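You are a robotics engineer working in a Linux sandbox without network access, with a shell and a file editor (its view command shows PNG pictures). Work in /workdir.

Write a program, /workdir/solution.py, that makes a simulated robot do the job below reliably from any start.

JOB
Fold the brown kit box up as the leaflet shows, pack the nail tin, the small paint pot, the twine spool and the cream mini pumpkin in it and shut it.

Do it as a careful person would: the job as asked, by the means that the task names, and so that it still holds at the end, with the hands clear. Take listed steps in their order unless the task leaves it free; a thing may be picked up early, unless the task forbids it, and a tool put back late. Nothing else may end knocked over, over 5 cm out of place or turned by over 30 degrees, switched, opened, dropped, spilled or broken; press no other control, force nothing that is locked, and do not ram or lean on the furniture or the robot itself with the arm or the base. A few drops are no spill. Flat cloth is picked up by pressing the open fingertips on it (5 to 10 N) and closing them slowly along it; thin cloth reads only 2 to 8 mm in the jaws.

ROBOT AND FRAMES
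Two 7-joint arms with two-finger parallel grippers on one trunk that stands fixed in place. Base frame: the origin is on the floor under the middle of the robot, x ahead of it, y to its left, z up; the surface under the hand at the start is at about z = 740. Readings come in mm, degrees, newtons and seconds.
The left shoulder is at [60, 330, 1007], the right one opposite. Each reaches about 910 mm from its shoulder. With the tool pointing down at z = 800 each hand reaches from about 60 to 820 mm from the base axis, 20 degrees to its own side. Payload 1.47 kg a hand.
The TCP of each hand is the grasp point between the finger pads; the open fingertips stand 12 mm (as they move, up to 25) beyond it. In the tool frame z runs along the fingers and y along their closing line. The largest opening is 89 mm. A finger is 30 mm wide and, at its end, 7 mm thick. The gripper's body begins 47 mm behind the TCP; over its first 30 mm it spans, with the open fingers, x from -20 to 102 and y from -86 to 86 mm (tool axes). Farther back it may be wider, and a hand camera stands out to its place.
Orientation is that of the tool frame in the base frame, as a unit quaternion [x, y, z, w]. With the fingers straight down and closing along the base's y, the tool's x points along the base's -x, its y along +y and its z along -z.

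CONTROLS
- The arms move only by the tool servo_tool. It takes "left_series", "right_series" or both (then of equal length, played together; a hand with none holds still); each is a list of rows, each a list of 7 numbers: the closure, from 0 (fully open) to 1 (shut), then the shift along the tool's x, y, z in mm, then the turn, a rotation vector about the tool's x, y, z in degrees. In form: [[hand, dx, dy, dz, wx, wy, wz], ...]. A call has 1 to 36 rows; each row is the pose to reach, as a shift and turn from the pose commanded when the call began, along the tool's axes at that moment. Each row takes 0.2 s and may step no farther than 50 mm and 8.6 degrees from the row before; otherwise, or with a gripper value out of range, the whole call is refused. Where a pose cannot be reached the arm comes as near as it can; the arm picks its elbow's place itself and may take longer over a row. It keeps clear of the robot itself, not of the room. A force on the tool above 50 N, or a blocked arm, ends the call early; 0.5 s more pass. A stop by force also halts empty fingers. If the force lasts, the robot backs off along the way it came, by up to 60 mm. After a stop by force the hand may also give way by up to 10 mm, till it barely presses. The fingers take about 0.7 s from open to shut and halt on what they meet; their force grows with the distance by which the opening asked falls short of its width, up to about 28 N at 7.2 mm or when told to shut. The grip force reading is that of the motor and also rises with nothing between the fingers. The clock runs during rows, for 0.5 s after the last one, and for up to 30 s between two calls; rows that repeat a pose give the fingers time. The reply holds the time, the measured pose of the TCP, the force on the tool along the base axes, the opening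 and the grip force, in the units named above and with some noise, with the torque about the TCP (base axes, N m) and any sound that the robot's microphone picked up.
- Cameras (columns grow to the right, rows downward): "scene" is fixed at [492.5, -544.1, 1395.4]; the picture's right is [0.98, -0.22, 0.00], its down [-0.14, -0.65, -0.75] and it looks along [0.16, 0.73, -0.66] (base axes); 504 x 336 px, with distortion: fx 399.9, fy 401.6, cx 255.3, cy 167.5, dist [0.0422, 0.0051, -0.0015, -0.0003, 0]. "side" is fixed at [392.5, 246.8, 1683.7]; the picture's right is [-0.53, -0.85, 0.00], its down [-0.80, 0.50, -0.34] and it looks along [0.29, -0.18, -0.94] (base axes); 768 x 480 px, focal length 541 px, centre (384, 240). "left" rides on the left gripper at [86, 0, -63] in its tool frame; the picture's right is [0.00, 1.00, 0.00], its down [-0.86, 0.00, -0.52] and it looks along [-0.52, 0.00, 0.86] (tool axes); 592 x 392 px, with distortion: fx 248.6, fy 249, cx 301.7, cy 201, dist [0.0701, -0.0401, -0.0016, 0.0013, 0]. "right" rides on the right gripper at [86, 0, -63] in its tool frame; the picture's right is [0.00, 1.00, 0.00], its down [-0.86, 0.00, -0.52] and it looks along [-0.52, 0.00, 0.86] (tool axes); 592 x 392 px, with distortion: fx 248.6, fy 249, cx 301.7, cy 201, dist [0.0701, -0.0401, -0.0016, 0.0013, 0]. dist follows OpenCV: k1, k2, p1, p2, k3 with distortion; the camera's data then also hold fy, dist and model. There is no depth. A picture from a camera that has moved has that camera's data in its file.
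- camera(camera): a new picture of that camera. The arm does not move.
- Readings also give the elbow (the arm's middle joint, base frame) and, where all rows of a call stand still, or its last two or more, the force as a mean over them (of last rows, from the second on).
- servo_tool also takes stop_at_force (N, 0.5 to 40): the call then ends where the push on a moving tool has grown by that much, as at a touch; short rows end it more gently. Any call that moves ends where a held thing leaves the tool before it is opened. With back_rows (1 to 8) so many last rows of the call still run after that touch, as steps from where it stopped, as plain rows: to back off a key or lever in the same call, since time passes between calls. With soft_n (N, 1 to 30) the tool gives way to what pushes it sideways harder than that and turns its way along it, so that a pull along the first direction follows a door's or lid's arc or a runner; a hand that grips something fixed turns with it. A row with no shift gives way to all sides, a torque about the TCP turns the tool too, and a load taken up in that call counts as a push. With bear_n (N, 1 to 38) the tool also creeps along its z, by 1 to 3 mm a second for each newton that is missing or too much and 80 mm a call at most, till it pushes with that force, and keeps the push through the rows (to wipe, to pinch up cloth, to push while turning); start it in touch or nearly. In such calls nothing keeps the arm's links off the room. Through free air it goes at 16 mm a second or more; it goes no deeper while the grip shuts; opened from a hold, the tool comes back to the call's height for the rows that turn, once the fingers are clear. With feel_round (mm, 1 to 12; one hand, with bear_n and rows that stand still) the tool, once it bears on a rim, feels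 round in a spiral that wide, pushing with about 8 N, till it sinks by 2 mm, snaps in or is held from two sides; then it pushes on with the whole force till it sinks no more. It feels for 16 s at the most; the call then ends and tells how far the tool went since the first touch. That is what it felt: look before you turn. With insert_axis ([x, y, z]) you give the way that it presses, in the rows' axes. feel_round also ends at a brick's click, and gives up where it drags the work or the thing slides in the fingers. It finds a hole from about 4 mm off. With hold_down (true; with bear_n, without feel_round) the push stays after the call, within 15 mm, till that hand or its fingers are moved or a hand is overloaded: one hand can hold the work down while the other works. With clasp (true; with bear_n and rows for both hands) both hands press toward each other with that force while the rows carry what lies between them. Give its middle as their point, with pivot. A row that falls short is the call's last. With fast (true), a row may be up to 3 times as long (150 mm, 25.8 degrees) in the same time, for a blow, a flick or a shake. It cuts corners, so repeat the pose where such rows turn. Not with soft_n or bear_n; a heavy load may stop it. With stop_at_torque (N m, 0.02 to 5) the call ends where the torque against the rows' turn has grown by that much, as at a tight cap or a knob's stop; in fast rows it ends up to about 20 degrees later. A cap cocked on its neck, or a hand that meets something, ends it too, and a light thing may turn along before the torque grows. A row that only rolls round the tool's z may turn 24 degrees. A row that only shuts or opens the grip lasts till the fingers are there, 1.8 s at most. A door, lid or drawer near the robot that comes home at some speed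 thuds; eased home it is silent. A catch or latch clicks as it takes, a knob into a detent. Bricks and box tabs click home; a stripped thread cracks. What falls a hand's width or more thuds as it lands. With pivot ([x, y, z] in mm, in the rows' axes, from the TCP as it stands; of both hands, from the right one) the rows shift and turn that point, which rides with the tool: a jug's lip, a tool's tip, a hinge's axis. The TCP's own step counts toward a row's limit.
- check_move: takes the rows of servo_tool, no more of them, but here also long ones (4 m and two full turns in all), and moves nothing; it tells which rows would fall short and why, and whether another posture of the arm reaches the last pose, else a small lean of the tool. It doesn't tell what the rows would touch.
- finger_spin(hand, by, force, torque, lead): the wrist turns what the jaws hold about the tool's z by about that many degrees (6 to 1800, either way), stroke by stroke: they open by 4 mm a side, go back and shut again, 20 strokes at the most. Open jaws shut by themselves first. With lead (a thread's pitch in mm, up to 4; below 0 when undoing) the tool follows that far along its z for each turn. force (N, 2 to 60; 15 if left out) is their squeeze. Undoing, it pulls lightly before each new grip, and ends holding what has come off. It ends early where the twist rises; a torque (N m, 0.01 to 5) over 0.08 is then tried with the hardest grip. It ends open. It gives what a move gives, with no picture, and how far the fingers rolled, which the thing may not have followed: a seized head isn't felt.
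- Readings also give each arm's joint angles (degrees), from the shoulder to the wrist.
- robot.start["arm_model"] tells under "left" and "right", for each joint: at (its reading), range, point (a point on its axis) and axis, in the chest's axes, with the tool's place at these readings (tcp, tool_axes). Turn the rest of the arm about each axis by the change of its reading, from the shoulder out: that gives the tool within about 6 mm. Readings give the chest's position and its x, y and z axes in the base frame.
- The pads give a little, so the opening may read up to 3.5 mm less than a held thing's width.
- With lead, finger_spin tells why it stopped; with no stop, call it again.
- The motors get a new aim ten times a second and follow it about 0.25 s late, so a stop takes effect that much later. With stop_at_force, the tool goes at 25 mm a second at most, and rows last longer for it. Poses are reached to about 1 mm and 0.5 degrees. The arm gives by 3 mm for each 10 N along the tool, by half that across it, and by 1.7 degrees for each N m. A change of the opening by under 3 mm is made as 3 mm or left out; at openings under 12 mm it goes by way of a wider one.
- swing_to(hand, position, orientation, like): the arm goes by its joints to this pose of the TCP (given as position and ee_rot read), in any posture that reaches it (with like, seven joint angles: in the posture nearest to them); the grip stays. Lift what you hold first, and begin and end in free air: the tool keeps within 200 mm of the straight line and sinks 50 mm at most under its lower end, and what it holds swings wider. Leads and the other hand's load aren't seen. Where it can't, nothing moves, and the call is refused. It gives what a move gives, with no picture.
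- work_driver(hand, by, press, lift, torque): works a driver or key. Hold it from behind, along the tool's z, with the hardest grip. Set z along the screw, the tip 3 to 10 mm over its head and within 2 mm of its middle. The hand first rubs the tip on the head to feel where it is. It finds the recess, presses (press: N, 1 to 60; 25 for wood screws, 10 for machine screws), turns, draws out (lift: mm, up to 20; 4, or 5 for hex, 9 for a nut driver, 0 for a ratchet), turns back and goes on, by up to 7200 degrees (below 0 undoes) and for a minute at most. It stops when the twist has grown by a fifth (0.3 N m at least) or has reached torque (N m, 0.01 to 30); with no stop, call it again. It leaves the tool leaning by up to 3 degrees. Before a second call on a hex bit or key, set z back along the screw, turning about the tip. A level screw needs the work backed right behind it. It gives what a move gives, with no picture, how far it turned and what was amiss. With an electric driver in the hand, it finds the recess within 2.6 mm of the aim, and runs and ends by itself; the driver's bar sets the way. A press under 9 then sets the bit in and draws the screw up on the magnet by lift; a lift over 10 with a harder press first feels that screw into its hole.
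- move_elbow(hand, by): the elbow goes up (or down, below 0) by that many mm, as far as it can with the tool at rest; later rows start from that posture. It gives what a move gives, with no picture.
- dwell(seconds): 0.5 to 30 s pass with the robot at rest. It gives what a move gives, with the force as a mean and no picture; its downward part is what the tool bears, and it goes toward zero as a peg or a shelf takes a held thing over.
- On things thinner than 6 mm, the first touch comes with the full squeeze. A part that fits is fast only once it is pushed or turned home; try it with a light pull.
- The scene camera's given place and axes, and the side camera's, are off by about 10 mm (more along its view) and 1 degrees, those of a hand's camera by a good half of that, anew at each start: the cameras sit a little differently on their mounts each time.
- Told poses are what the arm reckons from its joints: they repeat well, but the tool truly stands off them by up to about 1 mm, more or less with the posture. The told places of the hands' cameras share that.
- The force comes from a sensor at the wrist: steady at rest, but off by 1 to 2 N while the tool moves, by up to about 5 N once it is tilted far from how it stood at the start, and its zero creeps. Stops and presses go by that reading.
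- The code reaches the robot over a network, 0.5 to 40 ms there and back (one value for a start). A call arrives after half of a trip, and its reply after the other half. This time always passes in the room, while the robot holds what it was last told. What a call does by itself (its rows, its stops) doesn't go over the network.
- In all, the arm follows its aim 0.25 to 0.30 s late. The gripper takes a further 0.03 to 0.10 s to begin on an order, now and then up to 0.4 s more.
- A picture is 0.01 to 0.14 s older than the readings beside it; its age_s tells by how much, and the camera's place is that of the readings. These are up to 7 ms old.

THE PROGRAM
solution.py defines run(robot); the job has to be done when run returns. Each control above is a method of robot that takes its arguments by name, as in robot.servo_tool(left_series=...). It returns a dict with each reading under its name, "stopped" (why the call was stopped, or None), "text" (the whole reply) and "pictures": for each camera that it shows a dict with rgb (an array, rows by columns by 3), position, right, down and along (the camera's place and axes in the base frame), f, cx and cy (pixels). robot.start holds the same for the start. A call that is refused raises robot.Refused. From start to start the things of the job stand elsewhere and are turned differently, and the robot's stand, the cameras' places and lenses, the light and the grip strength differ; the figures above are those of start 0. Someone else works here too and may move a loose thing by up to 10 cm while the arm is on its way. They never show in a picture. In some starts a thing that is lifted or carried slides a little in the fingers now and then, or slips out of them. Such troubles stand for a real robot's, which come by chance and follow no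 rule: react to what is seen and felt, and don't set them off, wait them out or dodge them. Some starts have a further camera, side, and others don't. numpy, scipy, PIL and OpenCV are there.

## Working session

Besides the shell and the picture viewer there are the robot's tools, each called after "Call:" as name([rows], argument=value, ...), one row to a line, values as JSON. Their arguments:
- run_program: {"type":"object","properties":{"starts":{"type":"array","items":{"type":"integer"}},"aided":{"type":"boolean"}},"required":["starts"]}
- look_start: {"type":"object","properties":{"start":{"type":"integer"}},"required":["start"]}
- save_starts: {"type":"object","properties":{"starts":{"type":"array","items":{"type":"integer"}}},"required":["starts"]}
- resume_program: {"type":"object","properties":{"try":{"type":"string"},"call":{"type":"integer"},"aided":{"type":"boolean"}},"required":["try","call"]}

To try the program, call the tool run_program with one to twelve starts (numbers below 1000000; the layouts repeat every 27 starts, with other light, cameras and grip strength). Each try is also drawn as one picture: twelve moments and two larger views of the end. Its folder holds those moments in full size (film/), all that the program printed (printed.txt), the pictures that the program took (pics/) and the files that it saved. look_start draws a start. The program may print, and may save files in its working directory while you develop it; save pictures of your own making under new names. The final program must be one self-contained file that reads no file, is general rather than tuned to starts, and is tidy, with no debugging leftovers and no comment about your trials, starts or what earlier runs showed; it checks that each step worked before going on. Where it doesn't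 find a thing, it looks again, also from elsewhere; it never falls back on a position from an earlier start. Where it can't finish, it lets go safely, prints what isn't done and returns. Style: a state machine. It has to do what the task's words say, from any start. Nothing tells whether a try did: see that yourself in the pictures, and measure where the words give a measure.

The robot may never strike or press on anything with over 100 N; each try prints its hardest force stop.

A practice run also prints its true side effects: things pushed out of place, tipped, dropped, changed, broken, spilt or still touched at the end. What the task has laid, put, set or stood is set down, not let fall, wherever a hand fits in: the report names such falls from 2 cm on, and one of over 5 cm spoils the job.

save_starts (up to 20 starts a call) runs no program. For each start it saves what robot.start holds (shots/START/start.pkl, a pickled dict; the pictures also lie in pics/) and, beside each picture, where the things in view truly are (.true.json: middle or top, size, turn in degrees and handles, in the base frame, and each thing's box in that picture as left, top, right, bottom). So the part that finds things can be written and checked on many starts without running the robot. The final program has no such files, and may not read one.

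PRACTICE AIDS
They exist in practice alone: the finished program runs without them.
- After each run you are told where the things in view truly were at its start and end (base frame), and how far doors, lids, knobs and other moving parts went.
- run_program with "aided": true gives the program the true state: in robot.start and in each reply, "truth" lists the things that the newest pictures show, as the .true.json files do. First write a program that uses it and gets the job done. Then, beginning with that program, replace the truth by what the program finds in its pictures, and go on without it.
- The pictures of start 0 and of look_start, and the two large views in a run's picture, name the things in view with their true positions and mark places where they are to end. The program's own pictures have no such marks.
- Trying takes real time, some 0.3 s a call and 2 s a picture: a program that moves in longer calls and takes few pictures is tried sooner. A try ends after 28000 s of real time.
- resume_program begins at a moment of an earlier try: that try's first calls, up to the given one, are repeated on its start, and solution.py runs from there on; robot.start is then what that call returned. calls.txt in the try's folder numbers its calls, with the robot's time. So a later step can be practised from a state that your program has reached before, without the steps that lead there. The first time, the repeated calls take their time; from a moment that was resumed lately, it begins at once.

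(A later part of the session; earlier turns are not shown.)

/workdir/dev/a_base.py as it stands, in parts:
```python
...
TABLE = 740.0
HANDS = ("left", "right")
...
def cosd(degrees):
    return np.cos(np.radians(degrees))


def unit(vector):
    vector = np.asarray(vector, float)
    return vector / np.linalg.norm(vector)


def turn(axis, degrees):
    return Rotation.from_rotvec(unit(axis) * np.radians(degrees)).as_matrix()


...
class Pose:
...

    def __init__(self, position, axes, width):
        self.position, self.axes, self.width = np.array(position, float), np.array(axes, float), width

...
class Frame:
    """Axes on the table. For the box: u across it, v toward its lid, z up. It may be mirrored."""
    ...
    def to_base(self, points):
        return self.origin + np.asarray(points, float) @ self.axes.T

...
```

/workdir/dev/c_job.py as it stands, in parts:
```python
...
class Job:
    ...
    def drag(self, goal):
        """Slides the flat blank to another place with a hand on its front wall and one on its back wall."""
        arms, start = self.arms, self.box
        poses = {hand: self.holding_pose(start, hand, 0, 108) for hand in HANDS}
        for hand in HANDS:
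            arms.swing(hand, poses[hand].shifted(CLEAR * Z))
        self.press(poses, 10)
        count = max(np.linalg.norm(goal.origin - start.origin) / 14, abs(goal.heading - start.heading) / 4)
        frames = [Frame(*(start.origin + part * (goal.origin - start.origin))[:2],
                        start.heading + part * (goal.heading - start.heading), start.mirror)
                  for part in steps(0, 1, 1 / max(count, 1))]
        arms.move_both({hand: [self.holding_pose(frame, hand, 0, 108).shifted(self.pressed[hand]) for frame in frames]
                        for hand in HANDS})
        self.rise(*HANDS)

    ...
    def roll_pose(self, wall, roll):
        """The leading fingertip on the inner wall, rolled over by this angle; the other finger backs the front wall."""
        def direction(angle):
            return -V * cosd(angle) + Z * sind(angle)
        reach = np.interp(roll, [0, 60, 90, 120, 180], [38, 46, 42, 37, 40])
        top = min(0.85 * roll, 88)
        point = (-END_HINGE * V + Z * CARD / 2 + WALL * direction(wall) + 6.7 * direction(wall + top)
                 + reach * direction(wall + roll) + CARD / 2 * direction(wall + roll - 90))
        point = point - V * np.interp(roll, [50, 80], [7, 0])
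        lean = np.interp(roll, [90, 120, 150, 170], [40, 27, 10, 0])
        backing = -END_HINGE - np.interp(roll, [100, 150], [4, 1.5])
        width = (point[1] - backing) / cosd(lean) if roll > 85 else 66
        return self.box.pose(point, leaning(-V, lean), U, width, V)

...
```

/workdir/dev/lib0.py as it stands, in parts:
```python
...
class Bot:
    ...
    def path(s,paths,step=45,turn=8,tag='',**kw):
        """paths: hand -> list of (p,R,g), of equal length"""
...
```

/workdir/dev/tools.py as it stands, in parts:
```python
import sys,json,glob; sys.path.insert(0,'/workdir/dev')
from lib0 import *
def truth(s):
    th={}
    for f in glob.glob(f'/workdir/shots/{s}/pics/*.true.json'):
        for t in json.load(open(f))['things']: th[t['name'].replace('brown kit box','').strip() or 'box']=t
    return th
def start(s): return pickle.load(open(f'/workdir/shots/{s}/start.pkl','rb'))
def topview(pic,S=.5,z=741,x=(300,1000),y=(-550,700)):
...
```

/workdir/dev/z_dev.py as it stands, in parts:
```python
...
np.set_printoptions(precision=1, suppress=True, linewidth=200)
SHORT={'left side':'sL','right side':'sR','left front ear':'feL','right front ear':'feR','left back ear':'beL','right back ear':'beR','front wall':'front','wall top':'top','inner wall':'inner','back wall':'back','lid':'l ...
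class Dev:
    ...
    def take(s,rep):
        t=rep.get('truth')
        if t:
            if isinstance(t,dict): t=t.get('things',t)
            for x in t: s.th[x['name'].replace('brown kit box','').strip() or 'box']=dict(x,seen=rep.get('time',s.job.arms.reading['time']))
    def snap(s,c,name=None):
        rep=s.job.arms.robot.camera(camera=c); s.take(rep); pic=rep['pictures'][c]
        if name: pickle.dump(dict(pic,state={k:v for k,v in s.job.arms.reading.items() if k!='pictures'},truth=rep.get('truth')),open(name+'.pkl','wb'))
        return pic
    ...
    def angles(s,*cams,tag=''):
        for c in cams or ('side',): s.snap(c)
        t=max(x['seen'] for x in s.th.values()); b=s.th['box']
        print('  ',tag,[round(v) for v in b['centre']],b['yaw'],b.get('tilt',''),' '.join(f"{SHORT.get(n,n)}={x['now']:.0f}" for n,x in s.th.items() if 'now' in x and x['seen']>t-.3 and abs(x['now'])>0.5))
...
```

```bash
cd /workdir && cat > dev/b_eyes.py <<'EOF'

# ---------------------------------------------------------------- the box's shape

SIDE_HINGE, END_HINGE, EAR_HINGE, CARD, WALL = 86.5, 81.5, 78.3, 3.0, 48.0


def both_halves(half):
    return half + [(-u, v) for u, v in half[::-1]]


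def cut_blank():
    """The flat blank's panels: name -> (parent, a point on the crease, the way out from it, outline)."""
    panels = {
        "bottom": (None, (0, 0), (0, 1), both_halves([(86.5, -81.5), (86.5, 81.5)])),
        "front wall": ("bottom", (0, -81.5), (0, -1), both_halves([(87, -81.5), (87, -129.5)])),
        "wall top": ("front wall", (0, -129.5), (0, -1), both_halves([(87, -129.5), (87, -136.2)])),
        "inner wall": ("wall top", (0, -136.2), (0, -1), both_halves(
            [(83.5, -136.2), (80.5, -182), (64, -182), (62, -185), (32, -185), (30, -182)])),
        "back wall": ("bottom", (0, 81.5), (0, 1), both_halves([(85, 81.5), (85, 129.7)])),
        "lid": ("back wall", (0, 129.7), (0, 1), both_halves([(82, 129.7), (82, 282.8)])),
        "flap": ("lid", (0, 282.8), (0, 1), both_halves([(75.5, 282.8), (65.5, 323)])),
    }
    for name, sign in (("near", -1), ("far", 1)):
        def sided(outline):
            return [(sign * u, v) for u, v in outline]

        panels[name + " side"] = ("bottom", (sign * 86.5, 0), (sign, 0),
                                  sided([(86.5, -78.3), (135, -78.3), (135, 78.3), (86.5, 78.3)]))
        for end, out, tip in (("front", -1, 138.3), ("back", 1, 133)):
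            ear = [(89.5, 78.3), (132, 78.3), (132, tip - 16), (122, tip), (93, tip), (89.5, tip - 4)]
            panels[f"{name} {end} ear"] = (name + " side", (0, out * 78.3), (0, out),
                                           sided([(u, out * v) for u, v in ear]))
        panels[name + " wing"] = ("lid", (sign * 82, 0), (sign, 0), sided(
            [(82, 137), (92, 141), (101, 147), (111, 162), (122, 181), (122, 263), (82, 276)]))
    return panels


PANELS = cut_blank()


def rim_points(outline, spacing=5.0):
    """Points along an outline, halfway through the card, and the outline's direction at each."""
    points, directions = [], []
    corners = np.column_stack([outline, np.full(len(outline), CARD / 2)])
    for first, last in zip(corners, np.roll(corners, -1, axis=0)):
        count = max(int(np.linalg.norm(last - first) / spacing), 1)
        for part in (np.arange(count) + 0.5) / count:
            points.append(first + part * (last - first))
            directions.append(unit(last - first))
    return np.array(points), np.array(directions)


RIMS = {name: rim_points(panel[3]) for name, panel in PANELS.items()}


def fold_up(frame, angles):
    """Where the panels are at these angles: name -> (matrix, shift), from the flat blank to the base frame."""
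    placed = {None: (frame.axes, frame.origin)}
    for name, (parent, crease, out, _) in PANELS.items():
        matrix, shift = placed[parent]
        fold, pivot = turn((out[1], -out[0], 0), angles.get(name, 0)), np.array([*crease, CARD / 2])
        placed[name] = (matrix @ fold, shift + matrix @ (pivot - fold @ pivot))
    del placed[None]
    return placed


# ---------------------------------------------------------------- pictures

class View:
    """A picture, where it was taken from, and how its camera sits wrong on its mount."""

    def __init__(self, camera, picture, error, balance):
        self.camera, self.error = camera, error
        self.position = np.array(picture["position"], float)
        self.axes = np.column_stack([picture[axis] for axis in ("right", "down", "along")])
        self.focal = np.array([picture["f"], picture.get("fy", picture["f"])])
        self.centre = np.array([picture["cx"], picture["cy"]])
        self.distortion = np.array(picture.get("dist", np.zeros(5)), float)
        self.rgb = cv2.GaussianBlur(picture["rgb"].astype(np.float32), (0, 0), 0.7) * np.float32(balance)

    def place(self, error=None):
        error = self.error if error is None else error
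        return self.position + self.axes @ error[:3], self.axes @ Rotation.from_rotvec(error[3:], degrees=True).as_matrix()

    def project(self, points, error=None):
        position, axes = self.place(error)
        local = (np.asarray(points, float) - position) @ axes
        x, y = np.moveaxis(np.clip(local[..., :2] / np.maximum(local[..., 2:], 1), -1.7, 1.7), -1, 0)
        k1, k2, p1, p2, k3 = self.distortion
        r = np.minimum(x * x + y * y, 2.4)
        gain = 1 + r * (k1 + r * (k2 + r * k3))
        bent = [x * gain + 2 * p1 * x * y + p2 * (r + 2 * x * x), y * gain + p1 * (r + 2 * y * y) + 2 * p2 * x * y]
        return np.stack(bent, axis=-1) * self.focal + self.centre

    def on_level(self, pixels, height):
        """The points at this height over the table that these pixels show."""
        position, axes = self.place()
        flat = cv2.undistortPoints(((pixels - self.centre) / self.focal).reshape(-1, 1, 2), np.eye(3), self.distortion)
        rays = np.column_stack([flat.reshape(-1, 2), np.ones(len(pixels))]) @ axes.T
        return position + rays * (TABLE + height - position[2]) / np.minimum(rays[:, 2:], -0.01)

    def shows(self, pixels, margin=3):
        return np.all((pixels > margin) & (pixels < np.array(self.rgb.shape[1::-1]) - 1 - margin), axis=-1)

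    def colours(self, pixels):
        return cv2.remap(self.rgb, pixels.astype(np.float32), None, cv2.INTER_LINEAR)

    def silhouette(self, placed):
        mask = np.zeros(self.rgb.shape[:2], np.uint8)
        for name, (matrix, shift) in placed.items():
            for face in (-CARD / 2, CARD / 2):
                pixels = self.project((RIMS[name][0] + face * Z) @ matrix.T + shift)
                cv2.fillPoly(mask, [np.round(8 * pixels).astype(np.int32)], 1, shift=3)
        return mask


def greenness(rgb):
    return (rgb[..., 1] - rgb[..., 0]) / (rgb[..., 1] + 10)


def warmth(rgb):
    return (rgb[..., 0] - rgb[..., 2]) / (rgb[..., 1] + 10)


def is_table(rgb):
    return (greenness(rgb) > 0.05) & (rgb[..., 1] > 45) & (warmth(rgb) < 0.14)


def is_card(rgb):
    return (warmth(rgb) > 0.17) & (greenness(rgb) < 0.05) & (rgb[..., 0] > 70)


def table_grid(step, height=0.0, near=330, far=1000, right=-520, left=640):
    x, y = np.meshgrid(np.arange(near, far, step), np.arange(right, left, step), indexing="ij")
    return np.stack([x, y, np.full(x.shape, TABLE + height)], axis=-1).astype(float)


class Eyes:
    """Takes pictures and fits the box's model to them."""

    def __init__(self, robot):
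        self.robot = robot
        self.cameras = list(robot.start["pictures"])
        self.errors = {camera: np.zeros(6) for camera in self.cameras}
        self.balance = {}
        self.edge = None

    def view(self, camera, picture=None):
        picture = picture or self.robot.camera(camera=camera)["pictures"][camera]
        if camera not in self.balance:
            raw = View(camera, picture, self.errors[camera], 1)
            pixels = raw.project(table_grid(12, 0, 460, 860, -230, 370))
            rgb = raw.colours(pixels)[raw.shows(pixels)]
            rgb = rgb[(rgb[:, 1] > 60) & (rgb[:, 1] < 245) & (rgb[:, 1] > 1.03 * rgb[:, 2])]
            if len(rgb) < 150:
                return raw
            table = np.median(rgb[greenness(rgb) > np.percentile(greenness(rgb), 80) - 0.03], axis=0)
            self.balance[camera] = np.array([0.89, 1, 0.87]) * table[1] / table
        return View(camera, picture, self.errors[camera], self.balance[camera])

    def rough_blank(self, views, step=4):
        """Slides the blank's shape over a map of the table. The result is good to a centimetre or two."""
        grid = table_grid(step, CARD, 150, 1050, -600, 750)
        green, card, count = np.zeros((3, *grid.shape[:2]), np.float32)
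        for view in views:
            pixels = view.project(grid)
            rgb = view.colours(pixels)
            green, card = green + is_table(rgb), card + is_card(rgb)
        evidence = (card - green) / np.maximum(card + green, 1)
        evidence[grid[..., 0] < 400] = 0
        best, half = (-np.inf,), 280 // step
        for heading in range(-60, 61, 4):
            for mirror in (1, -1):
                frame = Frame(0, 0, heading, mirror)
                shape = np.zeros((2 * half + 1,) * 2, np.uint8)
                for points, _ in RIMS.values():
                    cv2.fillPoly(shape, [np.round(frame.to_base(points - 69 * V)[:, 1::-1] / step + half).astype(np.int32)], 1)
                ring = cv2.dilate(shape, np.ones((11, 11), np.uint8)) - shape
                weights = np.float32(shape / shape.sum() - ring / ring.sum())
                score = cv2.filter2D(evidence, -1, weights, borderType=cv2.BORDER_CONSTANT)
                peak = np.unravel_index(score.argmax(), score.shape)
                if score[peak] > best[0]:
                    best = (score[peak], Frame(*(grid[peak] - 69 * frame.axes[:, 1])[:2], heading, mirror))
        return best[1] if best[0] > 0.7 else None

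    def outline(self, view, placed, reach):
        """Looks for the card's outline near where the model puts it, up to `reach` mm away.

        Gives a list of (panel, points on the flat blank, outward normals, pixels found, mm per pixel), and how
        many points were looked for on each panel.
        """
        mask, matches, sought = view.silhouette(placed), [], {}
        for name, (matrix, shift) in placed.items():
            flat, directions = RIMS[name]
            points = flat @ matrix.T + shift
            pixels = view.project(points)
            along = view.project(points + directions @ matrix.T) - pixels
            normals = along[:, ::-1] * [1, -1] / (np.linalg.norm(along, axis=1, keepdims=True) + 1e-9)
            scale = (points - view.position) @ view.axes[:, 2] / view.focal[0]

            def covered(distance):
                spots = pixels + normals * (distance * (1.5 + 2.5 / scale))[:, None]
                return cv2.remap(mask, spots[None].astype(np.float32), None, cv2.INTER_NEAREST)[0] > 0

            ahead, behind = covered(1), covered(-1)
            keep = (ahead != behind) & ~np.where(ahead, covered(-2.2), covered(2.2)) & view.shows(pixels, 6) & (scale > 0.2)
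            normals = normals * np.where(ahead, -1, 1)[:, None]
            face = np.sign(np.sum((view.project(points + matrix[:, 2]) - pixels) * normals, axis=1))
            flat = flat + CARD / 2 * face[:, None] * Z
            flat, normals, scale = flat[keep], normals[keep], scale[keep]
            if not keep.any():
                continue
            pixels = view.project(flat @ matrix.T + shift)
            span = int(2 * max(reach / np.median(scale), 2.5)) + 5
            offsets = np.arange(-span, span + 1) / 2
            rgb = view.colours(pixels[:, None] + offsets[:, None] * normals[:, None])
            over_floor = view.on_level(pixels + 3 * normals, 0)[:, :1] < (self.edge.origin[0] if self.edge else 0)
            tan = rgb[..., 0] - rgb[..., 2] + 0.5 * over_floor * rgb[..., 0]
            drop = tan[:, :-4] - tan[:, 4:]
            valid = is_card(rgb[:, :-8]) & (rgb[:, 8:, 1] > 45) & (over_floor | is_table(rgb[:, 8:]))
            merit = drop[:, 2:-2] * valid * np.exp(-(offsets[4:-4] / span * 2) ** 2 / 2)
            rows, peak = np.arange(len(flat)), merit.argmax(axis=1) + 2
            before, at, after = (drop[rows, peak + shift] for shift in (-1, 0, 1))
            found = offsets[peak + 2] + np.clip((before - after) / np.minimum(before - 2 * at + after, -1e-3), -1, 1) / 4
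            good = merit.max(axis=1) > 12
            sought[name] = len(flat)
            matches.append((name, flat[good], normals[good], (pixels + found[:, None] * normals)[good], scale[good]))
        return matches, sought

    def fit(self, views, frame, angles, creases=(), calibrate=(), reaches=(14, 7, 4)):
        """Moves the box, the named creases and the named cameras' mounts till the model's outline meets the pictures.

        Gives the frame, the angles, and for each view the share of the outline that was met.
        """
        def unpack(x):
            moved = Frame(*(frame.origin[:2] + x[:2]), frame.heading + x[2], frame.mirror)
            folded = {**angles, **{name: angles.get(name, 0) + by for name, by in zip(creases, x[3:])}}
            return moved, folded, dict(zip(calibrate, x[3 + len(creases):].reshape(-1, 6)))

        def misses(x):
            moved, folded, errors = unpack(x)
            placed, gaps = fold_up(moved, folded), []
            for view, (matches, _) in zip(views, outlines):
                points = [flat @ placed[name][0].T + placed[name][1] for name, flat, *_ in matches]
                normals, pixels = (np.concatenate([match[k] for match in matches] + [np.zeros((0, 2))]) for k in (2, 3))
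                seen = view.project(np.concatenate(points + [np.zeros((0, 3))]), errors.get(view.camera))
                gaps.append(np.sum((seen - pixels) * normals, axis=1))
            return gaps

        x = np.concatenate([np.zeros(3 + len(creases)), *[self.errors[camera] for camera in calibrate]])
        slack = np.array([60, 60, 20] + [40] * len(creases) + [6, 6, 8, 0.7, 0.7, 0.7] * len(calibrate))
        for reach in reaches:
            outlines = [self.outline(view, fold_up(*unpack(x)[:2]), reach) for view in views]
            x = least_squares(lambda x: np.concatenate([*misses(x), x / slack]), x, loss="cauchy",
                              f_scale=max(reach / 6, 0.7), x_scale=slack, max_nfev=12, diff_step=None).x
            for camera, error in unpack(x)[2].items():
                self.errors[camera][:] = error
        met = [np.sum(np.abs(gaps) < 1.3) / max(sum(sought.values()), 1) for gaps, (_, sought) in zip(misses(x), outlines)]
        return *unpack(x)[:2], met

    def find_edge(self, views):
        """The table's near edge, as a frame on it with its first axis pointing in over the table."""
        points = []
        for view in views:
            grid = table_grid(1, 0, 340, 500, -220, 380)[:, ::6]
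            pixels = view.project(grid)
            rgb, shown = view.colours(pixels), view.shows(pixels)
            green = cv2.blur(greenness(rgb), (1, 3))
            rise = (green[6:] - green[:-6]) * (is_table(rgb[6:]) & ~is_card(rgb[:-6]) | is_table(rgb[6:]) & (rgb[:-6, :, 1] < 0.85 * rgb[6:, :, 1]))
            rise *= shown[6:] & shown[:-6] & (rgb[:-6, :, 1] > 45)
            for column in np.flatnonzero(rise.max(axis=0) > 0.08):
                peak = rise[:, column].argmax()
                near = slice(max(peak - 4, 0), peak + 5)
                weights = np.maximum(rise[near, column] - rise[peak, column] / 2, 0)
                points.append(np.average(grid[3:-3][near, column, :2], axis=0, weights=weights))
        if len(points) < 30:
            return None
        x, y = np.array(points).T
        start = x[np.argmax((np.abs(x - x[:, None]) < 4).sum(axis=1))]
        at, slope = least_squares(lambda line: line[0] + line[1] * y - x, [start, 0], loss="cauchy").x
        return Frame(at, 0, -np.degrees(np.arctan(slope)))
EOF
cat > dev/off.py <<'EOF'
import sys; sys.path.insert(0,'/workdir/dev')
import pickle,json,glob,time
exec(open('/workdir/dev/a_base.py').read()); exec(open('/workdir/dev/b_eyes.py').read())
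np.set_printoptions(precision=1,suppress=True,linewidth=200)
def truth(s):
    th={}
    for f in glob.glob(f'/workdir/shots/{s}/pics/*.true.json'):
        for t in json.load(open(f))['things']: th[t['name'].replace('brown kit box','').strip() or 'box']=t
    return th
def start(s): return pickle.load(open(f'/workdir/shots/{s}/start.pkl','rb'))
class Fake:
    def __init__(s,st): s.start=st
def tframe(b):
    yaw=b['yaw']; m=1 if cosd(yaw)>0 else -1
    return Frame(b['centre'][0],b['centre'][1],(yaw if m>0 else yaw%360-180),m)
def draw(e,v,f,ang,k=2,reach=5):
    im=cv2.resize(v.rgb.clip(0,255).astype(np.uint8)[...,::-1],None,fx=k,fy=k,interpolation=cv2.INTER_CUBIC).copy()
    pl=fold_up(f,ang)
    for n,(M,t) in pl.items():
        for p in v.project(RIMS[n][0]@M.T+t): cv2.circle(im,tuple(((p+.5)*k).astype(int)),1,(255,0,0),-1)
    for m in e.outline(v,pl,reach)[0]:
        for p in m[3]: cv2.circle(im,tuple(((p+.5)*k).astype(int)),1,(0,0,255),-1)
    return im
EOF
cat > /tmp/t1.py <<'EOF'
exec(open('/workdir/dev/off.py').read())
for s in range(27):
    st=start(s); e=Eyes(Fake(st)); t0=time.time()
    vs=[e.view(c,p) for c,p in st['pictures'].items()]
    f=e.rough_blank(vs); T=tframe(truth(s)['box']); t1=time.time()
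    if f is None: print(s,'none'); continue
    e.edge=e.find_edge([v for v in vs if v.camera in HANDS])
    g,_,met=e.fit(vs,f,{},calibrate=e.cameras,reaches=(30,20,12,7,4))
    e.edge=e.find_edge([v for v in vs if v.camera in HANDS])
    print(s,f.mirror*T.mirror,(f.origin-T.origin)[:2],round(f.heading-T.heading),'|',(g.origin-T.origin)[:2],round(g.heading-T.heading,1),np.round(np.array(met)*100),'edge %.1f %.2f'%(e.edge.origin[0],e.edge.heading),'%.1f %.1f'%(t1-t0,time.time()-t1))
EOF
python3 /tmp/t1.py
```

```text
0 1 [ 2.1 -3. ] 2 | [1.2 3.6] -0.1 [91. 89. 97. 82.] edge 439.3 -0.04 0.6 1.1
1 1 [ 6.4 -2.3] 2 | [ 3.4 -0.4] -0.2 [98. 95. 98. 79.] edge 395.8 0.19 0.5 1.3
2 1 [4.3 3.5] -1 | [0.1 2. ] -0.2 [99. 93. 93. 98.] edge 388.5 -0.20 0.5 0.9
3 1 [-3.8 -2.8] 1 | [-3.2 -3.9] -0.7 [91. 91. 61. 98.] edge 390.8 -0.03 0.4 0.8
4 1 [  2.8 -11.2] 1 | [ 2.5 -0.4] 0.3 [95. 98. 94. 80.] edge 396.5 0.12 0.3 0.8
5 1 [-8.   3.3] 2 | [-3.7  2. ] -0.4 [94. 90. 95. 91.] edge 434.6 0.02 0.3 0.8
6 1 [-2.  -6.7] 0 | [-1.1 -3.7] 0.7 [96. 96. 92. 79.] edge 393.1 0.71 0.3 0.8
7 1 [4.8 6.8] -1 | [2.  3.1] 0.0 [84. 98. 94. 81.] edge 391.3 -0.47 0.4 1.0
8 1 [6. 1.] -2 | [ 1.8 -2.9] 0.1 [98. 99. 94. 91.] edge 394.6 0.17 0.5 1.6
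9 1 [-8.3 -2.5] 2 | [-0.6 -1. ] 0.7 [91. 94. 93. 91.] edge 394.9 0.29 0.6 1.6
10 1 [-6.8  7.8] 2 | [1.5 3. ] -0.4 [72. 91. 93. 98.] edge 394.0 -0.04 0.6 1.5
11 1 [-3.2  2.8] 0 | [-1.5 -2.4] 0.1 [99. 91. 91. 98.] edge 434.6 0.19 0.6 1.5
12 1 [-0.4 -2.8] -1 | [ 0.3 -3.7] -0.2 [90. 87. 60. 84.] edge 436.5 -0.51 0.6 1.4
13 1 [ 0. -3.] 0 | [1.3 1.4] 0.1 [74. 98. 59. 80.] edge 395.0 0.44 0.6 0.7
14 1 [4.6 4.8] 1 | [0.8 3.8] 0.1 [79. 98. 90. 78.] edge 394.4 -0.22 0.4 0.9
15 1 [ 4.3 -7.5] -1 | [ 4.3 -4.7] 0.3 [90. 91. 91. 77.] edge 396.6 -0.27 0.3 1.0
16 1 [-1.4 -0.8] 0 | [-2.7  1.9] 0.2 [78. 90. 86. 84.] edge 392.3 0.34 0.4 0.8
17 1 [4.4 0.1] -2 | [ 1.5 -1. ] 0.0 [98. 89. 89. 85.] edge 444.0 1.22 0.3 0.9
18 1 [ 2. -4.] 1 | [ 3.7 -2.2] 0.1 [99. 91. 89. 98.] edge 439.3 -0.02 0.4 0.8
19 1 [ 8.6 -3.5] 0 | [ 6.4 -1.6] -0.5 [98. 93. 94. 82.] edge 398.5 -0.44 0.4 1.0
20 1 [ 8.1 -1. ] 5 | [-2.2  1.9] -0.4 [93. 95. 97. 99.] edge 386.6 0.01 0.4 1.0
21 1 [-4.4  1.2] -1 | [ 1.4 -1.9] -0.1 [98. 95. 84. 84.] edge 440.5 0.00 0.4 0.8
22 1 [7.6 7.8] 2 | [4.2 1.9] 0.2 [95. 88. 90. 94.] edge 438.8 -0.56 0.3 0.8
23 1 [8.6 8.8] 2 | [4.1 1. ] 0.2 [92. 90. 98. 83.] edge 395.7 -0.03 0.4 1.0
24 1 [  7. -10.] -2 | [ 4.4 -0.1] -0.3 [99. 93. 87. 98.] edge 441.6 0.17 0.4 1.2
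25 1 [-6.  -0.7] 0 | [-4.7  3.8] -0.1 [96. 91. 90. 90.] edge 384.7 0.02 0.3 1.0Traceback (most recent call last):
  File "/tmp/t1.py", line 10, in <module>
    print(s,f.mirror*T.mirror,(f.origin-T.origin)[:2],round(f.heading-T.heading),'|',(g.origin-T.origin)[:2],round(g.heading-T.heading,1),np.round(np.array(met)*100),'edge %.1f %.2f'%(e.edge.origin[0],e.edge.heading),'%.1f %.1f'%(t1-t0,time.time()-t1))
                                                                                                                                                                                        ^^^^^^^^^^^^^
AttributeError: 'NoneType' object has no attribute 'origin'
```

```bash
cd /workdir && cat > /tmp/t2.py <<'EOF'
exec(open('/workdir/dev/off.py').read())
K=3
u,v=np.meshgrid(np.arange(-150,150,1/K),np.arange(-200,340,1/K),indexing='ij'); P=np.stack([u,v,0*u+2],-1)
acc=[];res={}
for s in range(26):
    st=start(s); e=Eyes(Fake(st))
    vs=[e.view(c,p) for c,p in st['pictures'].items()]
    f=tframe(truth(s)['box']); e.edge=e.find_edge([v for v in vs if v.camera in HANDS])
    g,_,met=e.fit(vs,f,{},calibrate=e.cameras,reaches=(20,12,7,4))
    for w in vs:
        if w.camera=='scene': continue
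        px=w.project(g.to_base(P)); c=w.colours(px); ok=(is_card(c)|is_table(c)|((c[...,1]>60)&(warmth(c)>0.05)))&w.shows(px)&(g.to_base(P)[...,0]>e.edge.origin[0]+3)
        acc.append(np.where(ok,c[...,0]-c[...,2],np.nan).astype(np.float16))
m=np.nanmedian(np.array(acc[:60]),axis=0).astype(np.float32); m=(m+m[::-1])/2
im=np.dstack([(m*2.5+30).clip(0,255).astype(np.uint8)]*3)
for n,p in PANELS.items():
    o=np.array(p[3]); cv2.polylines(im,[np.round(8*np.column_stack([(o[:,1]+200)*K,(o[:,0]+150)*K])).astype(np.int32)],True,(0,0,255),1,cv2.LINE_AA,shift=3)
cv2.imwrite('pics/a.png',im[:480]); np.save('/tmp/m.npy',m)
EOF
python3 /tmp/t2.py 2>&1 | tail -3
```

```text
(no output)
```

View /workdir/pics/a.png

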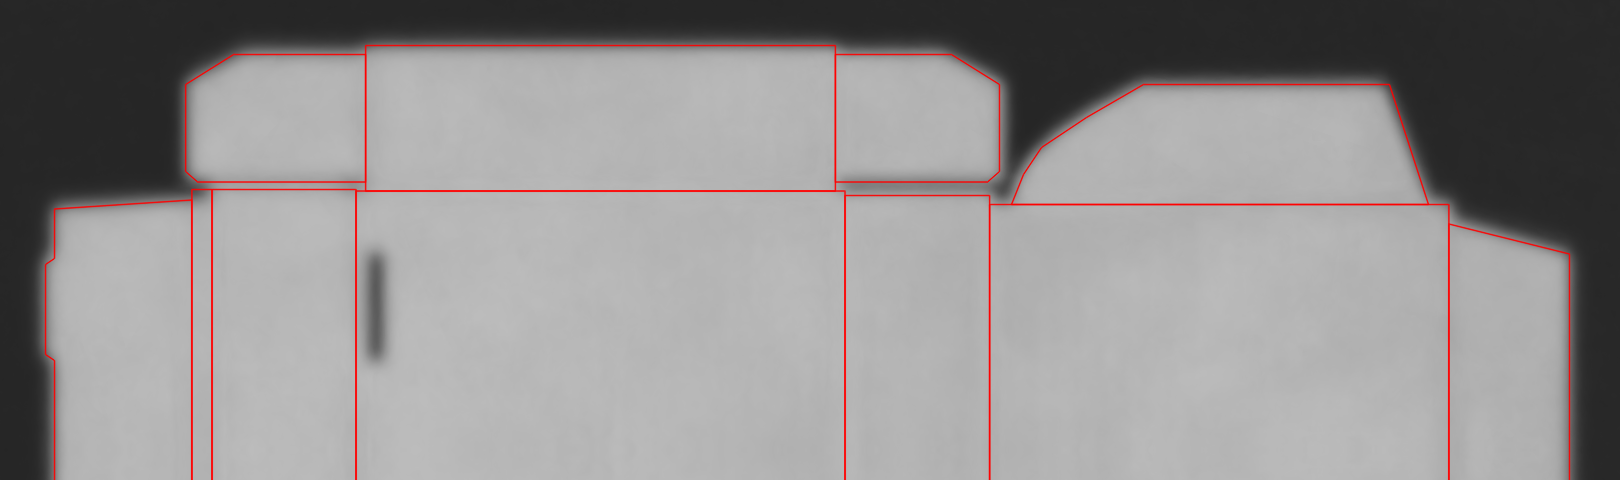

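```bash
cd /workdir && grep -h '!!' runs/*/printed.txt | sed 's/^[0-9.]* !! //; s/|.*//; s/[0-9.]\+/N/g' | sort | uniq -c | sort -rn | cut -c1-420 | head -20; sed -n '/^def run/,$p' runs/038*/solution.py; sed -n '/^def run/,$p' runs/035*/solution.py; cat runs/035*/printed.txt | cut -c1-160
```

```text
     14 None stops so far: N, the hardest at N N 
      8 out of reach right hand out of reach, approached as far as the arm can: row N (row N: the arm would meet the robot's body; short by N mm and N degrees) 
      5 stopped in row N (left hand): the force on the tool passed its limit at N N (the readings are from after the stop); the commanded pose is now the measured one stops so far: N, the hardest at N N / stopped in row N (left hand): the force on the tool passed its limit at N N (the readings are from after the stop); the commanded pose is now the measured one 
      4 stopped in row N (right hand): the force on the tool passed its limit at N N (the readings are from after the stop); the commanded pose is now the measured one  
      3 stopped in row N (left hand): the force on the tool changed by as much as was asked; the commanded pose now lies on the row's line, as far along as the tool got  
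      2 stopped in row N (right hand): the held thing left the tool; the commanded pose is now the measured one stopped in row N (right hand): the held thing left the tool; the commanded pose is now the measured one 
      1 stopped in row N (right hand): the force on the tool passed its limit at N N (the readings are from after the stop); the commanded pose is now the measured one stops so far: N, the hardest at N N / stopped in row N (right hand): the force on the tool passed its limit at N N (the readings are from after the stop); the commanded pose is now the measured one 
      1 stopped in row N (right hand): the force on the tool changed by as much as was asked; the commanded pose now lies on the row's line, as far along as the tool got  
      1 stopped in row N (left hand): the held thing left the tool; the commanded pose is now the measured one stopped in row N (left hand): the held thing left the tool; the commanded pose is now the measured one 
      1 stopped in row N (left hand): the force on the tool passed its limit at N N (the readings are from after the stop); the commanded pose is now the measured one  
      1 None heard: click, click 
def run(robot):
    j=Job(robot); d=Dev(j); d.frame(); a=j.arms
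    h=j.front_hand; l=j.lid_hand
    a.move(l,a.aim[l].shifted(j.box.axes@(60*Z+120*V)))
    j.rise(h)
    pose=j.holding_pose(j.box,h,0,30)
    a.move(h,pose.shifted(CLEAR*Z),pose.shifted(6*Z)); j.bear(h,25); d.log('hold')
    j.back_wall()
    d.snap('scene')
    for part in (-1,1,0):
        j.fold_lid_part(part,d.th['back wall']['now'],d.th['lid']['now'])
    d.snap('scene')
def run(robot):
    j=Job(robot); d=Dev(j); d.frame(); a=j.arms; d.log('x')
    j.set_box(Frame(440,65,1.0,-1))
    j.roll_in()
    a.jaws(j.front_hand,30); d.log('open'); d.angles(j.lid_hand)
220.6 x |l tip[ -41.2 -170.1  106.4] F[-0.6 -0.1  0.1] w40.0 |r tip[ 5.1 62.9 50.5] F[ 2.   0.1 21.4] w71.0
224.9 wall |l tip[  -0.5 -115.8   73.2] F[-1.4 -1.3 -0.1] w66.6
    [440, 65, 745] -179.0 3 back=3 beL=75 beR=77 inner=3 top=4 sL=92 sR=89 front=84 feR=89 feL=89
228.9 roll 80 |l tip[  0.4 -59.8  42.3] F[-0.9 -2.5  3.8] w67.8 |r tip[ 5.4 61.5 49.9] F[ 2.8 -2.3 19.1] w71.7
    [440, 65, 741] -179.0 0 beL=74 beR=77 inner=13 top=62 sL=92 sR=89 front=90 feR=90 feL=90
231.8 !! stopped in row 8 (left hand): the held thing left the tool; the commanded pose is now the measured one stopped in row 8 (left hand): the held thing lef
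231.8 roll 112 |l tip[  0.1 -72.2  37.5] F[-1.4 -0.5  3.3] w32.0 |r tip[ 4.3 61.1 51.6] F[ 0.2 -1.8  3.8] w71.0
    [440, 65, 741] -179.0 0 beL=76 beR=77 inner=33 top=73 sL=91 sR=88 front=88 feR=90 feL=90
233.2 roll 125 |l tip[  0.1 -72.5  33.2] F[-1.2 -0.9  6.2] w31.7 |r tip[ 3.8 60.4 51.7] F[-0.6 -2.2  3.7] w71.0
    [440, 65, 741] -179.0 0 beL=78 beR=76 inner=33 top=84 sL=90 sR=89 front=89 feR=90 feL=90
235.4 roll 145 |l tip[  1.  -70.6  26. ] F[-2.4 -2.3  6.5] w28.2 |r tip[ 3.4 60.4 51.5] F[-0.8 -2.3  3.3] w71.0
    [441, 65, 741] -179.0 0 beL=78 beR=76 inner=39 top=98 sL=91 sR=90 front=90 feR=90 feL=90
237.5 roll 165 |l tip[  1.5 -72.6  19.1] F[-2.3 -1.4 11.5] w22.1 |r tip[ 3.5 60.4 51.5] F[-0.5 -2.1  3.4] w71.0
    [441, 65, 741] -179.0 0 beL=79 beR=75 inner=58 top=98 sL=91 sR=90 front=90 feR=90 feL=90
238.9 roll 180 |l tip[  1.9 -72.7  18.9] F[-6.3  2.2 21.9] w22.1 |r tip[ 3.4 60.6 51.5] F[-0.6 -2.3  3.2] w70.7
    [442, 65, 741] -179.0 0 beL=79 beR=75 inner=59 top=98 sL=91 sR=90 front=90 feR=90 feL=90
239.7 shut |l tip[  1.9 -72.8  18.9] F[-6.5  1.7 22.4] w22.1
    [442, 65, 741] -179.0 0 beL=79 beR=75 inner=59 top=98 sL=91 sR=90 front=90 feR=90 feL=90
241.6 open |l tip[  1.9 -72.9  20.3] F[-0.1  1.8  1.8] w30.1 |r tip[ 3.8 60.3 51.6] F[-0.2 -2.5  3.7] w70.7
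    [442, 65, 741] -179.0 0 beL=79 beR=75 inner=53 top=96 sL=91 sR=90 front=88 feR=90 feL=90
```

```bash
cd /workdir && for r in 036 039; do sed -n '/^def run/,$p' runs/$r*/solution.py; cat runs/$r*/printed.txt | cut -c1-160; done; sed -n '/def roll_pose/,/def bear/p' runs/036*/solution.py | head -32; grep -n "held thing" runs/*/printed.txt | cut -c1-60
```

```text
def run(robot):
    j=Job(robot); d=Dev(j); d.frame(); a=j.arms; d.log('x')
    j.set_box(Frame(442,65,1.0,-1)); h=j.front_hand; l=j.lid_hand
    ax=(-Z@a.aim[l].axes).tolist()
    try:
        r=a.move(l,*[a.aim[l].opened(72)]*5,bear_n=20,insert_axis=ax,hold_down=True); d.log('bear'); print(a.reading['text'][-400:])
    except robot.Refused as e: print('refused',e)
    def pose(roll,reach):
        def direction(angle): return -V * cosd(angle) + Z * sind(angle)
        top=np.interp(roll,[155,180],[95,72])
        point = (-END_HINGE * V + Z * CARD / 2 + WALL * Z + 6.7 * direction(90 + top) + reach * direction(90 + roll) + CARD / 2 * direction(roll))
        lean = np.interp(roll, [125, 170], [40, 0])
        return j.box.pose(point, leaning(-V, lean), U, (point[1]+83)/cosd(lean), V)
    a.move(h,pose(140,30),pose(140,42)); d.log('140'); d.angles(l)
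    for r0,r1 in ((140,155),(155,168),(168,180)):
        a.move(h,*[pose(x,np.interp(x,[150,180],[42,33])) for x in steps(r0,r1,4)]); d.log(f'{r1}'); d.angles(l)
    a.jaws(h,0); d.log('shut'); d.angles(l)
    a.jaws(h,14); d.log('14'); d.angles(l)
    a.jaws(h,30); d.log('open'); d.angles(l)
241.6 x |l tip[ -0.1 -73.1  20.4] F[-0.1  1.8  1.8] w30.1 |r tip[ 1.7 60.  51.7] F[-0.2 -2.5  3.7] w70.7
243.2 bear |l tip[ -0.3 -73.6  20.2] F[0.7 1.  1.6] w30.1 |r tip[ 3.  58.8 50.5] F[ 0.2 -0.1 19.9] w70.7
ght_still pressing with: 20
right_ft_torque: [-0.13, -0.11, 0.18]
right_gripper_width: 70.7
right_gripper_force: 0.1
right_joint angles: [-51.8, 76.0, 66.4, 132.4, 49.3, 20.9, -151.1]
right_elbow: [277.0, -528.1, 1056.8]
right joints allow a turn about the tool's z of: [340.0, -100.0]
chest position: [-0.5, -0.2, 1007.2]
chest axes: [[1.0, 0.0, 0.0003], [0.0, 1.0, 0.0001], [-0.0003, -0.0001, 1.0]]
244.7 140 |l tip[ -0.7 -74.7   0.5] F[-2.2 -6.7 11.8] w43.5 |r tip[ 3.  58.5 50.3] F[ 0.7 -0.7 19.1] w70.7
    [442, 66, 741] -179.0 0 top=97 inner=59 front=89 feR=90 feL=90 beL=79 beR=76 sR=92 sL=92
246.3 155 |l tip[ -0.5 -73.    3.3] F[-3.8  1.4 15. ] w30.1 |r tip[ 3.  58.4 50.4] F[ 0.9 -1.5 18.9] w70.7
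    [442, 66, 741] -179.0 0 top=97 inner=62 front=89 feR=90 feL=90 beL=79 beR=76 sR=92 sL=92
247.9 168 |l tip[ -0.5 -72.8   6. ] F[0.8 7.7 5. ] w25.9 |r tip[ 2.8 58.2 50.3] F[ 0.8 -2.5 18.8] w71.0
    [442, 67, 741] -179.0 0 top=96 inner=63 front=89 feR=90 feL=90 beL=79 beR=76 sR=92 sL=92
249.3 180 |l tip[ -0.2 -78.3   8.9] F[2.3 7.5 3.5] w25.3 |r tip[ 2.4 58.1 49.4] F[ 0.  -2.4 19.7] w71.7
    [442, 72, 743] -179.0 1 top=94 inner=67 front=89 back=1 feR=90 feL=90 beL=73 beR=69 sR=92 sL=92
250.1 shut |l tip[ -0.3 -78.6   9. ] F[2.  6.8 4.2] w25.0 |r tip[ 2.5 58.1 49.3] F[ 0.1 -2.5 19.4] w71.7
    [442, 72, 743] -179.0 1 top=93 inner=68 front=89 back=1 feR=90 feL=90 beL=73 beR=69 sR=92 sL=92
252.3 14 |l tip[ -0.7 -80.6   9.6] F[-0.8 -3.5  2.3] w20.5 |r tip[ 2.7 58.4 49.2] F[ 0.2 -1.7 19.4] w71.7
    [442, 72, 743] -179.0 1 top=82 inner=85 front=89 back=1 feR=90 feL=90 beL=72 beR=69 sR=92 sL=92
253.3 open |l tip[ -0.6 -78.6  10. ] F[-1.5  1.8  0.5] w30.1 |r tip[ 2.7 58.6 49.1] F[ 0.1 -1.3 19.3] w71.7
    [442, 72, 744] -179.0 2 top=82 inner=76 front=89 back=2 feR=90 feL=90 beL=72 beR=69 sR=92 sL=92
def run(robot):
    j=Job(robot); d=Dev(j); d.frame(); a=j.arms
    h=j.front_hand; l=j.lid_hand
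    a.move(l,a.aim[l].shifted(j.box.axes@(60*Z+120*V)))
    a.move(h,j.wall_grip(j.box,30)); a.move(h,j.wall_grip(j.box)); d.log('grip'); d.angles()
    for sign in (-1,1): j.fold_ear(l,sign,89,148,77); d.angles()
    j.back_wall()
    d.snap('scene'); d.angles(l,h)
252.2 grip |l tip[  6.1 -77.2  16.8] F[-0.5 -0.1  0. ] w9.6 |r tip[-48.9  44.  131.9] F[ 1.2 -0.6 -0.2] w0.0
    [446, 62, 742] 180.0 0 inner=97 front=90 top=84 feL=90 sR=89 sL=90 beR=76 beL=77
261.7 ear |r tip[-66.2  44.4  25.7] F[-0.3  0.6 -0.2] w3.2
    [447, 62, 742] 180.0 0 inner=97 front=90 top=84 feL=90 sR=89 sL=90 beR=148 beL=77
    [447, 62, 742] 180.0 0 inner=97 front=90 top=84 feL=90 sR=89 sL=90 beR=81 beL=77
272.6 ear |r tip[65.7 44.5 25.9] F[-0.4  3.4  1.2] w2.9
    [447, 63, 742] -180.0 0 inner=97 front=90 top=84 feL=90 sR=89 sL=89 beR=81 beL=149
    [447, 62, 742] 180.0 0 inner=97 front=90 top=84 feL=90 sR=89 sL=90 beR=81 beL=81
282.6 below |r tip[-98.  271.9 -23. ] F[ 0.6 -0.5 -0.8] w0.0
284.4 up |r tip[-98.  242.2  75.7] F[ 0.2 -0.2 -0.9] w0.0
    [447, 62, 743] 180.0 1 inner=97 front=90 top=84 feL=90 sR=89 sL=90 beL=81 lid=14
286.5 up |r tip[-98.1 145.  152.1] F[ 0.8 -0.7 -0.9] w0.0
    [446, 62, 743] 180.0 1 inner=97 front=90 top=84 feL=90 sR=89 sL=89 beR=81 lid=60
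288.5 up |r tip[-98.5  52.9 159. ] F[-0.6 -1.3  0.1] w0.0
    [447, 62, 742] 180.0 0 inner=97 front=90 top=84 feL=90 sR=89 sL=89 beR=81 lid=80
    [447, 62, 742] 180.0 0 inner=97 front=90 top=84 feL=90 sR=89 sL=89 beL=81 lid=26
    [447, 62, 742] 180.0 0 inner=97 front=90 top=84 feL=90 sR=89 sL=89 beL=81 lid=26 feR=90
    def roll_pose(self, wall, roll):
        """The leading fingertip on the inner wall, rolled over by this angle; the other finger backs the front wall."""
        def direction(angle):
            return -V * cosd(angle) + Z * sind(angle)
        reach = np.interp(roll, [0, 60, 80, 112, 125, 170, 180], [38, 46, 42, 15, 16, 39, 41])
        top = min(0.85 * roll, 88)
        point = (-END_HINGE * V + Z * CARD / 2 + WALL * direction(wall) + 6.7 * direction(wall + top)
                 + reach * direction(wall + roll) + CARD / 2 * direction(wall + roll - 90))
        point = point - V * np.interp(roll, [50, 80], [7, 0])
        lean = np.interp(roll, [125, 170], [40, 0])
        backing = -END_HINGE - np.interp(roll, [100, 150], [4, 1.5])
        width = (point[1] - backing) / cosd(lean) if roll > 82 else 66
        return self.box.pose(point, leaning(-V, lean), U, width, V)

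    def roll_in(self):
        arms, hand = self.arms, self.front_hand
        arms.move(hand, self.behind_wall(22).shifted(self.box.axes @ (-45 * V + 55 * Z)), self.behind_wall(22))
        arms.move(hand, *[self.behind_wall(wall) for wall in steps(22, 80, 10)], self.roll_pose(90, 0)); self.dev.log('wall',hand); self.dev.angles()
        for a0,a1 in ((0,80),(80,112),(112,125),(125,145),(145,165),(165,180)):
            arms.move(hand, *[self.roll_pose(90, roll) for roll in steps(a0, a1, 5)]); self.dev.log(f'roll {a1}'); self.dev.angles(self.lid_hand)
        arms.jaws(hand, 0); self.dev.log('shut',hand); self.dev.angles(self.lid_hand)

# ---------------------------------------------------------------- dev harness
import pickle
np.set_printoptions(precision=1, suppress=True, linewidth=200)
SHORT={'left side':'sL','right side':'sR','left front ear':'feL','right front ear':'feR','left back ear':'beL','right back ear':'beR','front wall':'front','wall top':'top','inner wall':'inner','back wall':'back','lid':'lid','left lid wing':'wL','right lid wing':'wR','lid flap':'flap'}
class Dev:
    def __init__(s,job):
        s.job=job; s.th={}; s.take(job.arms.robot.start); job.dev=s; s.quiet=False
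        a=job.arms; mb=a.move_both
        def move_both(paths,*k,**kw):
            r=mb(paths,*k,**kw)
runs/008_start15/printed.txt:8:8 12.1  | l tip[ 1.2 19.5 77.
runs/016_start15/printed.txt:17:18.9 !! stopped in row 3 (ri
runs/022_start15/printed.txt:1:163.0 !! stopped in row 9 (ri
runs/035_start15/printed.txt:6:231.8 !! stopped in row 8 (le
```

```bash
cd /workdir && for r in 025 026 027; do echo "== $r"; sed -n '/^def run/,$p' runs/$r*/solution.py; cat runs/$r*/printed.txt | cut -c1-160; done; diff <(sed -n '/def hold_sides/,/def behind_wall/p' runs/027*/solution.py) <(sed -n '/def hold_sides/,/def behind_wall/p' dev/c_job.py) | head -30; cmp <(head -150 runs/027*/calls.txt) <(head -150 runs/037*/calls.txt)
```

```text
== 025
def run(robot):
    j=Job(robot); d=Dev(j); d.frame(); a=j.arms
    FH,LH=j.front_hand,j.lid_hand
    a.move(LH,a.aim[LH].shifted([3,0,15])); a.move(LH,a.aim[LH].shifted([0,0,100])); a.aim[LH]=a.measured(LH)
    j.hold_sides(); j.roll_in()
215.9 above |r tip[ 0.5 87.3 61.8] F[-0.2  0.1  0.3] w88.9
217.1 touch |r tip[ 0.9 87.  49.9] F[-0.2  0.3  3.3] w88.9
    [442, 65, 741] -179.0 0 beL=77 beR=76 inner=1 sR=75 sL=77 top=1 feR=77 front=45
218.1 in |r tip[ 0.8 86.7 39. ] F[-0.   0.2  3. ] w62.7
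    [442, 65, 741] -179.0 0 beL=77 beR=77 inner=1 sR=88 sL=92 top=1 feR=85 front=42
219.3 press |r tip[ 0.7 86.  35.2] F[ 0.4 -0.1  8.5] w64.3
    [442, 65, 742] -179.0 0 beL=79 beR=78 inner=1 sR=92 sL=92 top=1 feR=88 front=42
223.1 wall |l tip[  -0.1 -111.5   75.2] F[-0.3 -1.2  0. ] w53.1
    [442, 65, 744] -179.0 2 back=2 beL=79 beR=78 inner=3 sR=92 sL=92 top=4 feR=90 front=84 feL=90
225.5 roll 50 |l tip[  0.2 -86.7  73.2] F[-1.5 -2.7  3.1] w53.8
    [442, 65, 741] -180.0 0 beL=79 beR=77 inner=13 sR=92 sL=92 top=22 feR=90 front=90 feL=90
227.5 roll 90 |l tip[  1.  -67.1  58.9] F[-0.2 -0.2  4.3] w54.7
    [442, 65, 741] -180.0 0 beL=79 beR=77 inner=13 sR=92 sL=92 top=55 feR=90 front=90 feL=90
229.9 roll 125 |l tip[  1.9 -65.2  39.4] F[-0.5 -2.5  8.2] w42.2
    [442, 65, 741] -180.0 0 beL=79 beR=77 inner=9 sR=92 sL=92 top=79 feR=90 front=88 feL=90
232.0 roll 150 |l tip[  3.  -68.8  27.6] F[-0.8 -2.9 10.9] w32.6
    [442, 62, 741] -180.0 0 beL=80 beR=79 inner=6 sR=92 sL=92 top=70 feR=90 front=90 feL=90
233.8 roll 180 |l tip[  3.2 -72.6  17.6] F[-1.4  3.3 14.3] w33.6
    [442, 63, 741] -180.0 0 beL=80 beR=79 inner=12 sR=92 sL=92 top=82 feR=90 front=86 feL=90
234.6 shut |l tip[  3.2 -72.6  17.6] F[-1.3  3.  14.4] w33.6
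    [442, 63, 741] -180.0 0 beL=80 beR=79 inner=12 sR=92 sL=92 top=82 feR=90 front=86 feL=90
== 026
def run(robot):
    j=Job(robot); d=Dev(j); d.frame('left'); a=j.arms; d.log('x'); d.angles('scene')
229.9 x |l tip[  1.7 -68.4  39.5] F[-0.5 -2.5  8.2] w42.2 |r tip[ 2.4 83.5 34.2] F[0.2 0.1 7.1] w64.6
    [442, 65, 741] -180.0 0 inner=9 top=79 front=88 beL=79 beR=77 feL=90 feR=90 sL=92 sR=92
== 027
def run(robot):
    j=Job(robot); d=Dev(j); d.frame(); a=j.arms; d.log('x')
    j.set_box(Frame(442,65,1.0,-1))
    a.aim[j.lid_hand]=j.box.pose(87 * V + 30 * Z, -Z, V, 64).shifted([-2,0,0])
    j.roll_in()
219.3 x |l tip[ -43.1 -170.1  106.3] F[-0.8 -0.3  0.4] w40.0 |r tip[ 1.6 83.1 35.3] F[ 0.4 -0.1  8.5] w64.3
222.8 wall |l tip[  -0.8 -115.5   73.1] F[-0.7 -1.6  0.4] w66.6
    [443, 62, 743] -180.0 1 back=1 beL=82 beR=80 inner=4 top=5 sL=92 sR=92 front=82 feR=89 feL=89
225.2 roll 50 |l tip[ -0.4 -77.   65. ] F[ 0.  -2.6  2.9] w67.2
    [443, 62, 741] -180.0 0 beL=82 beR=80 inner=13 top=24 sL=92 sR=92 front=90 feR=90 feL=90
227.2 roll 90 |l tip[ -0.5 -58.6  32.7] F[-1.4 -2.2  4.3] w67.2
    [443, 62, 741] -180.0 0 beL=82 beR=80 inner=22 top=68 sL=92 sR=92 front=90 feR=90 feL=90
229.0 roll 125 |l tip[ -0.7 -62.2  22.6] F[-0.4  0.4  4.7] w45.4
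    [443, 62, 741] -180.0 0 beL=82 beR=80 inner=52 top=71 sL=92 sR=92 front=90 feR=90 feL=90
231.1 roll 150 |l tip[ -0.7 -67.4  15.8] F[-1.  -1.   4.1] w28.2
    [443, 62, 741] -180.0 0 beL=82 beR=80 inner=79 top=72 sL=92 sR=92 front=90 feR=90 feL=90
232.9 roll 180 |l tip[ -0.9 -74.7  12.9] F[-1.2  2.6  6.2] w13.1
    [443, 62, 741] -180.0 0 beL=82 beR=80 inner=104 top=70 sL=92 sR=92 front=89 feR=90 feL=90
233.9 shut |l tip[ -1.  -76.3  12.5] F[-3.2  0.3  7.3] w9.3
    [443, 62, 741] -180.0 0 beL=82 beR=80 inner=111 top=69 sL=92 sR=92 front=90 feR=90 feL=90
2c2
<         """Presses both back ears down with the open fingertips, which stands both sides upright."""
---
>         """Lays the open fingers across both back ears and presses them down, which stands both sides upright."""
3a4
>         along = leaning(V, 80)
6c7
<             return self.box.pose(87 * V + height * Z, -Z, V, width)
---
>             return self.box.pose(87 * V + (height + 15) * Z + 20 * along, along, Z, width)
9c10
<         self.travel(hand, on_ears(CLEAR, OPEN))
---
>         self.travel(hand, on_ears(CLEAR, OPEN)); self.dev.joints(hand)
12,14c13,16
<         arms.move(hand, on_ears(38, 64), pace=2); self.dev.log('in',hand); self.dev.angles()
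<         arms.move(hand, on_ears(30, 64).shifted([-2,0,0]), pace=3); self.dev.log('press',hand); self.dev.angles()
<         self.pressed[hand]=np.array([-2,0,-10.])
---
>         arms.move(hand, on_ears(40, 72), pace=2); self.dev.log('in',hand); self.dev.angles()
>         for h in (36,32,28):
>             arms.move(hand, on_ears(h, 72), pace=3); self.dev.log('press',hand); self.dev.angles()
>         self.dev.snap(hand); self.dev.snap('scene')
16,81c18
<     def roll_pose(self, wall, roll):
<         """The leading fingertip on the inner wall, rolled over by this angle; the other finger backs the front wall."""
<         def direction(angle):
<             return -V * cosd(angle) + Z * sind(angle)
<         reach = np.interp(roll, [0, 60, 90, 120, 180], [38, 46, 42, 37, 40])
<         top = min(0.85 * roll, 88)
```

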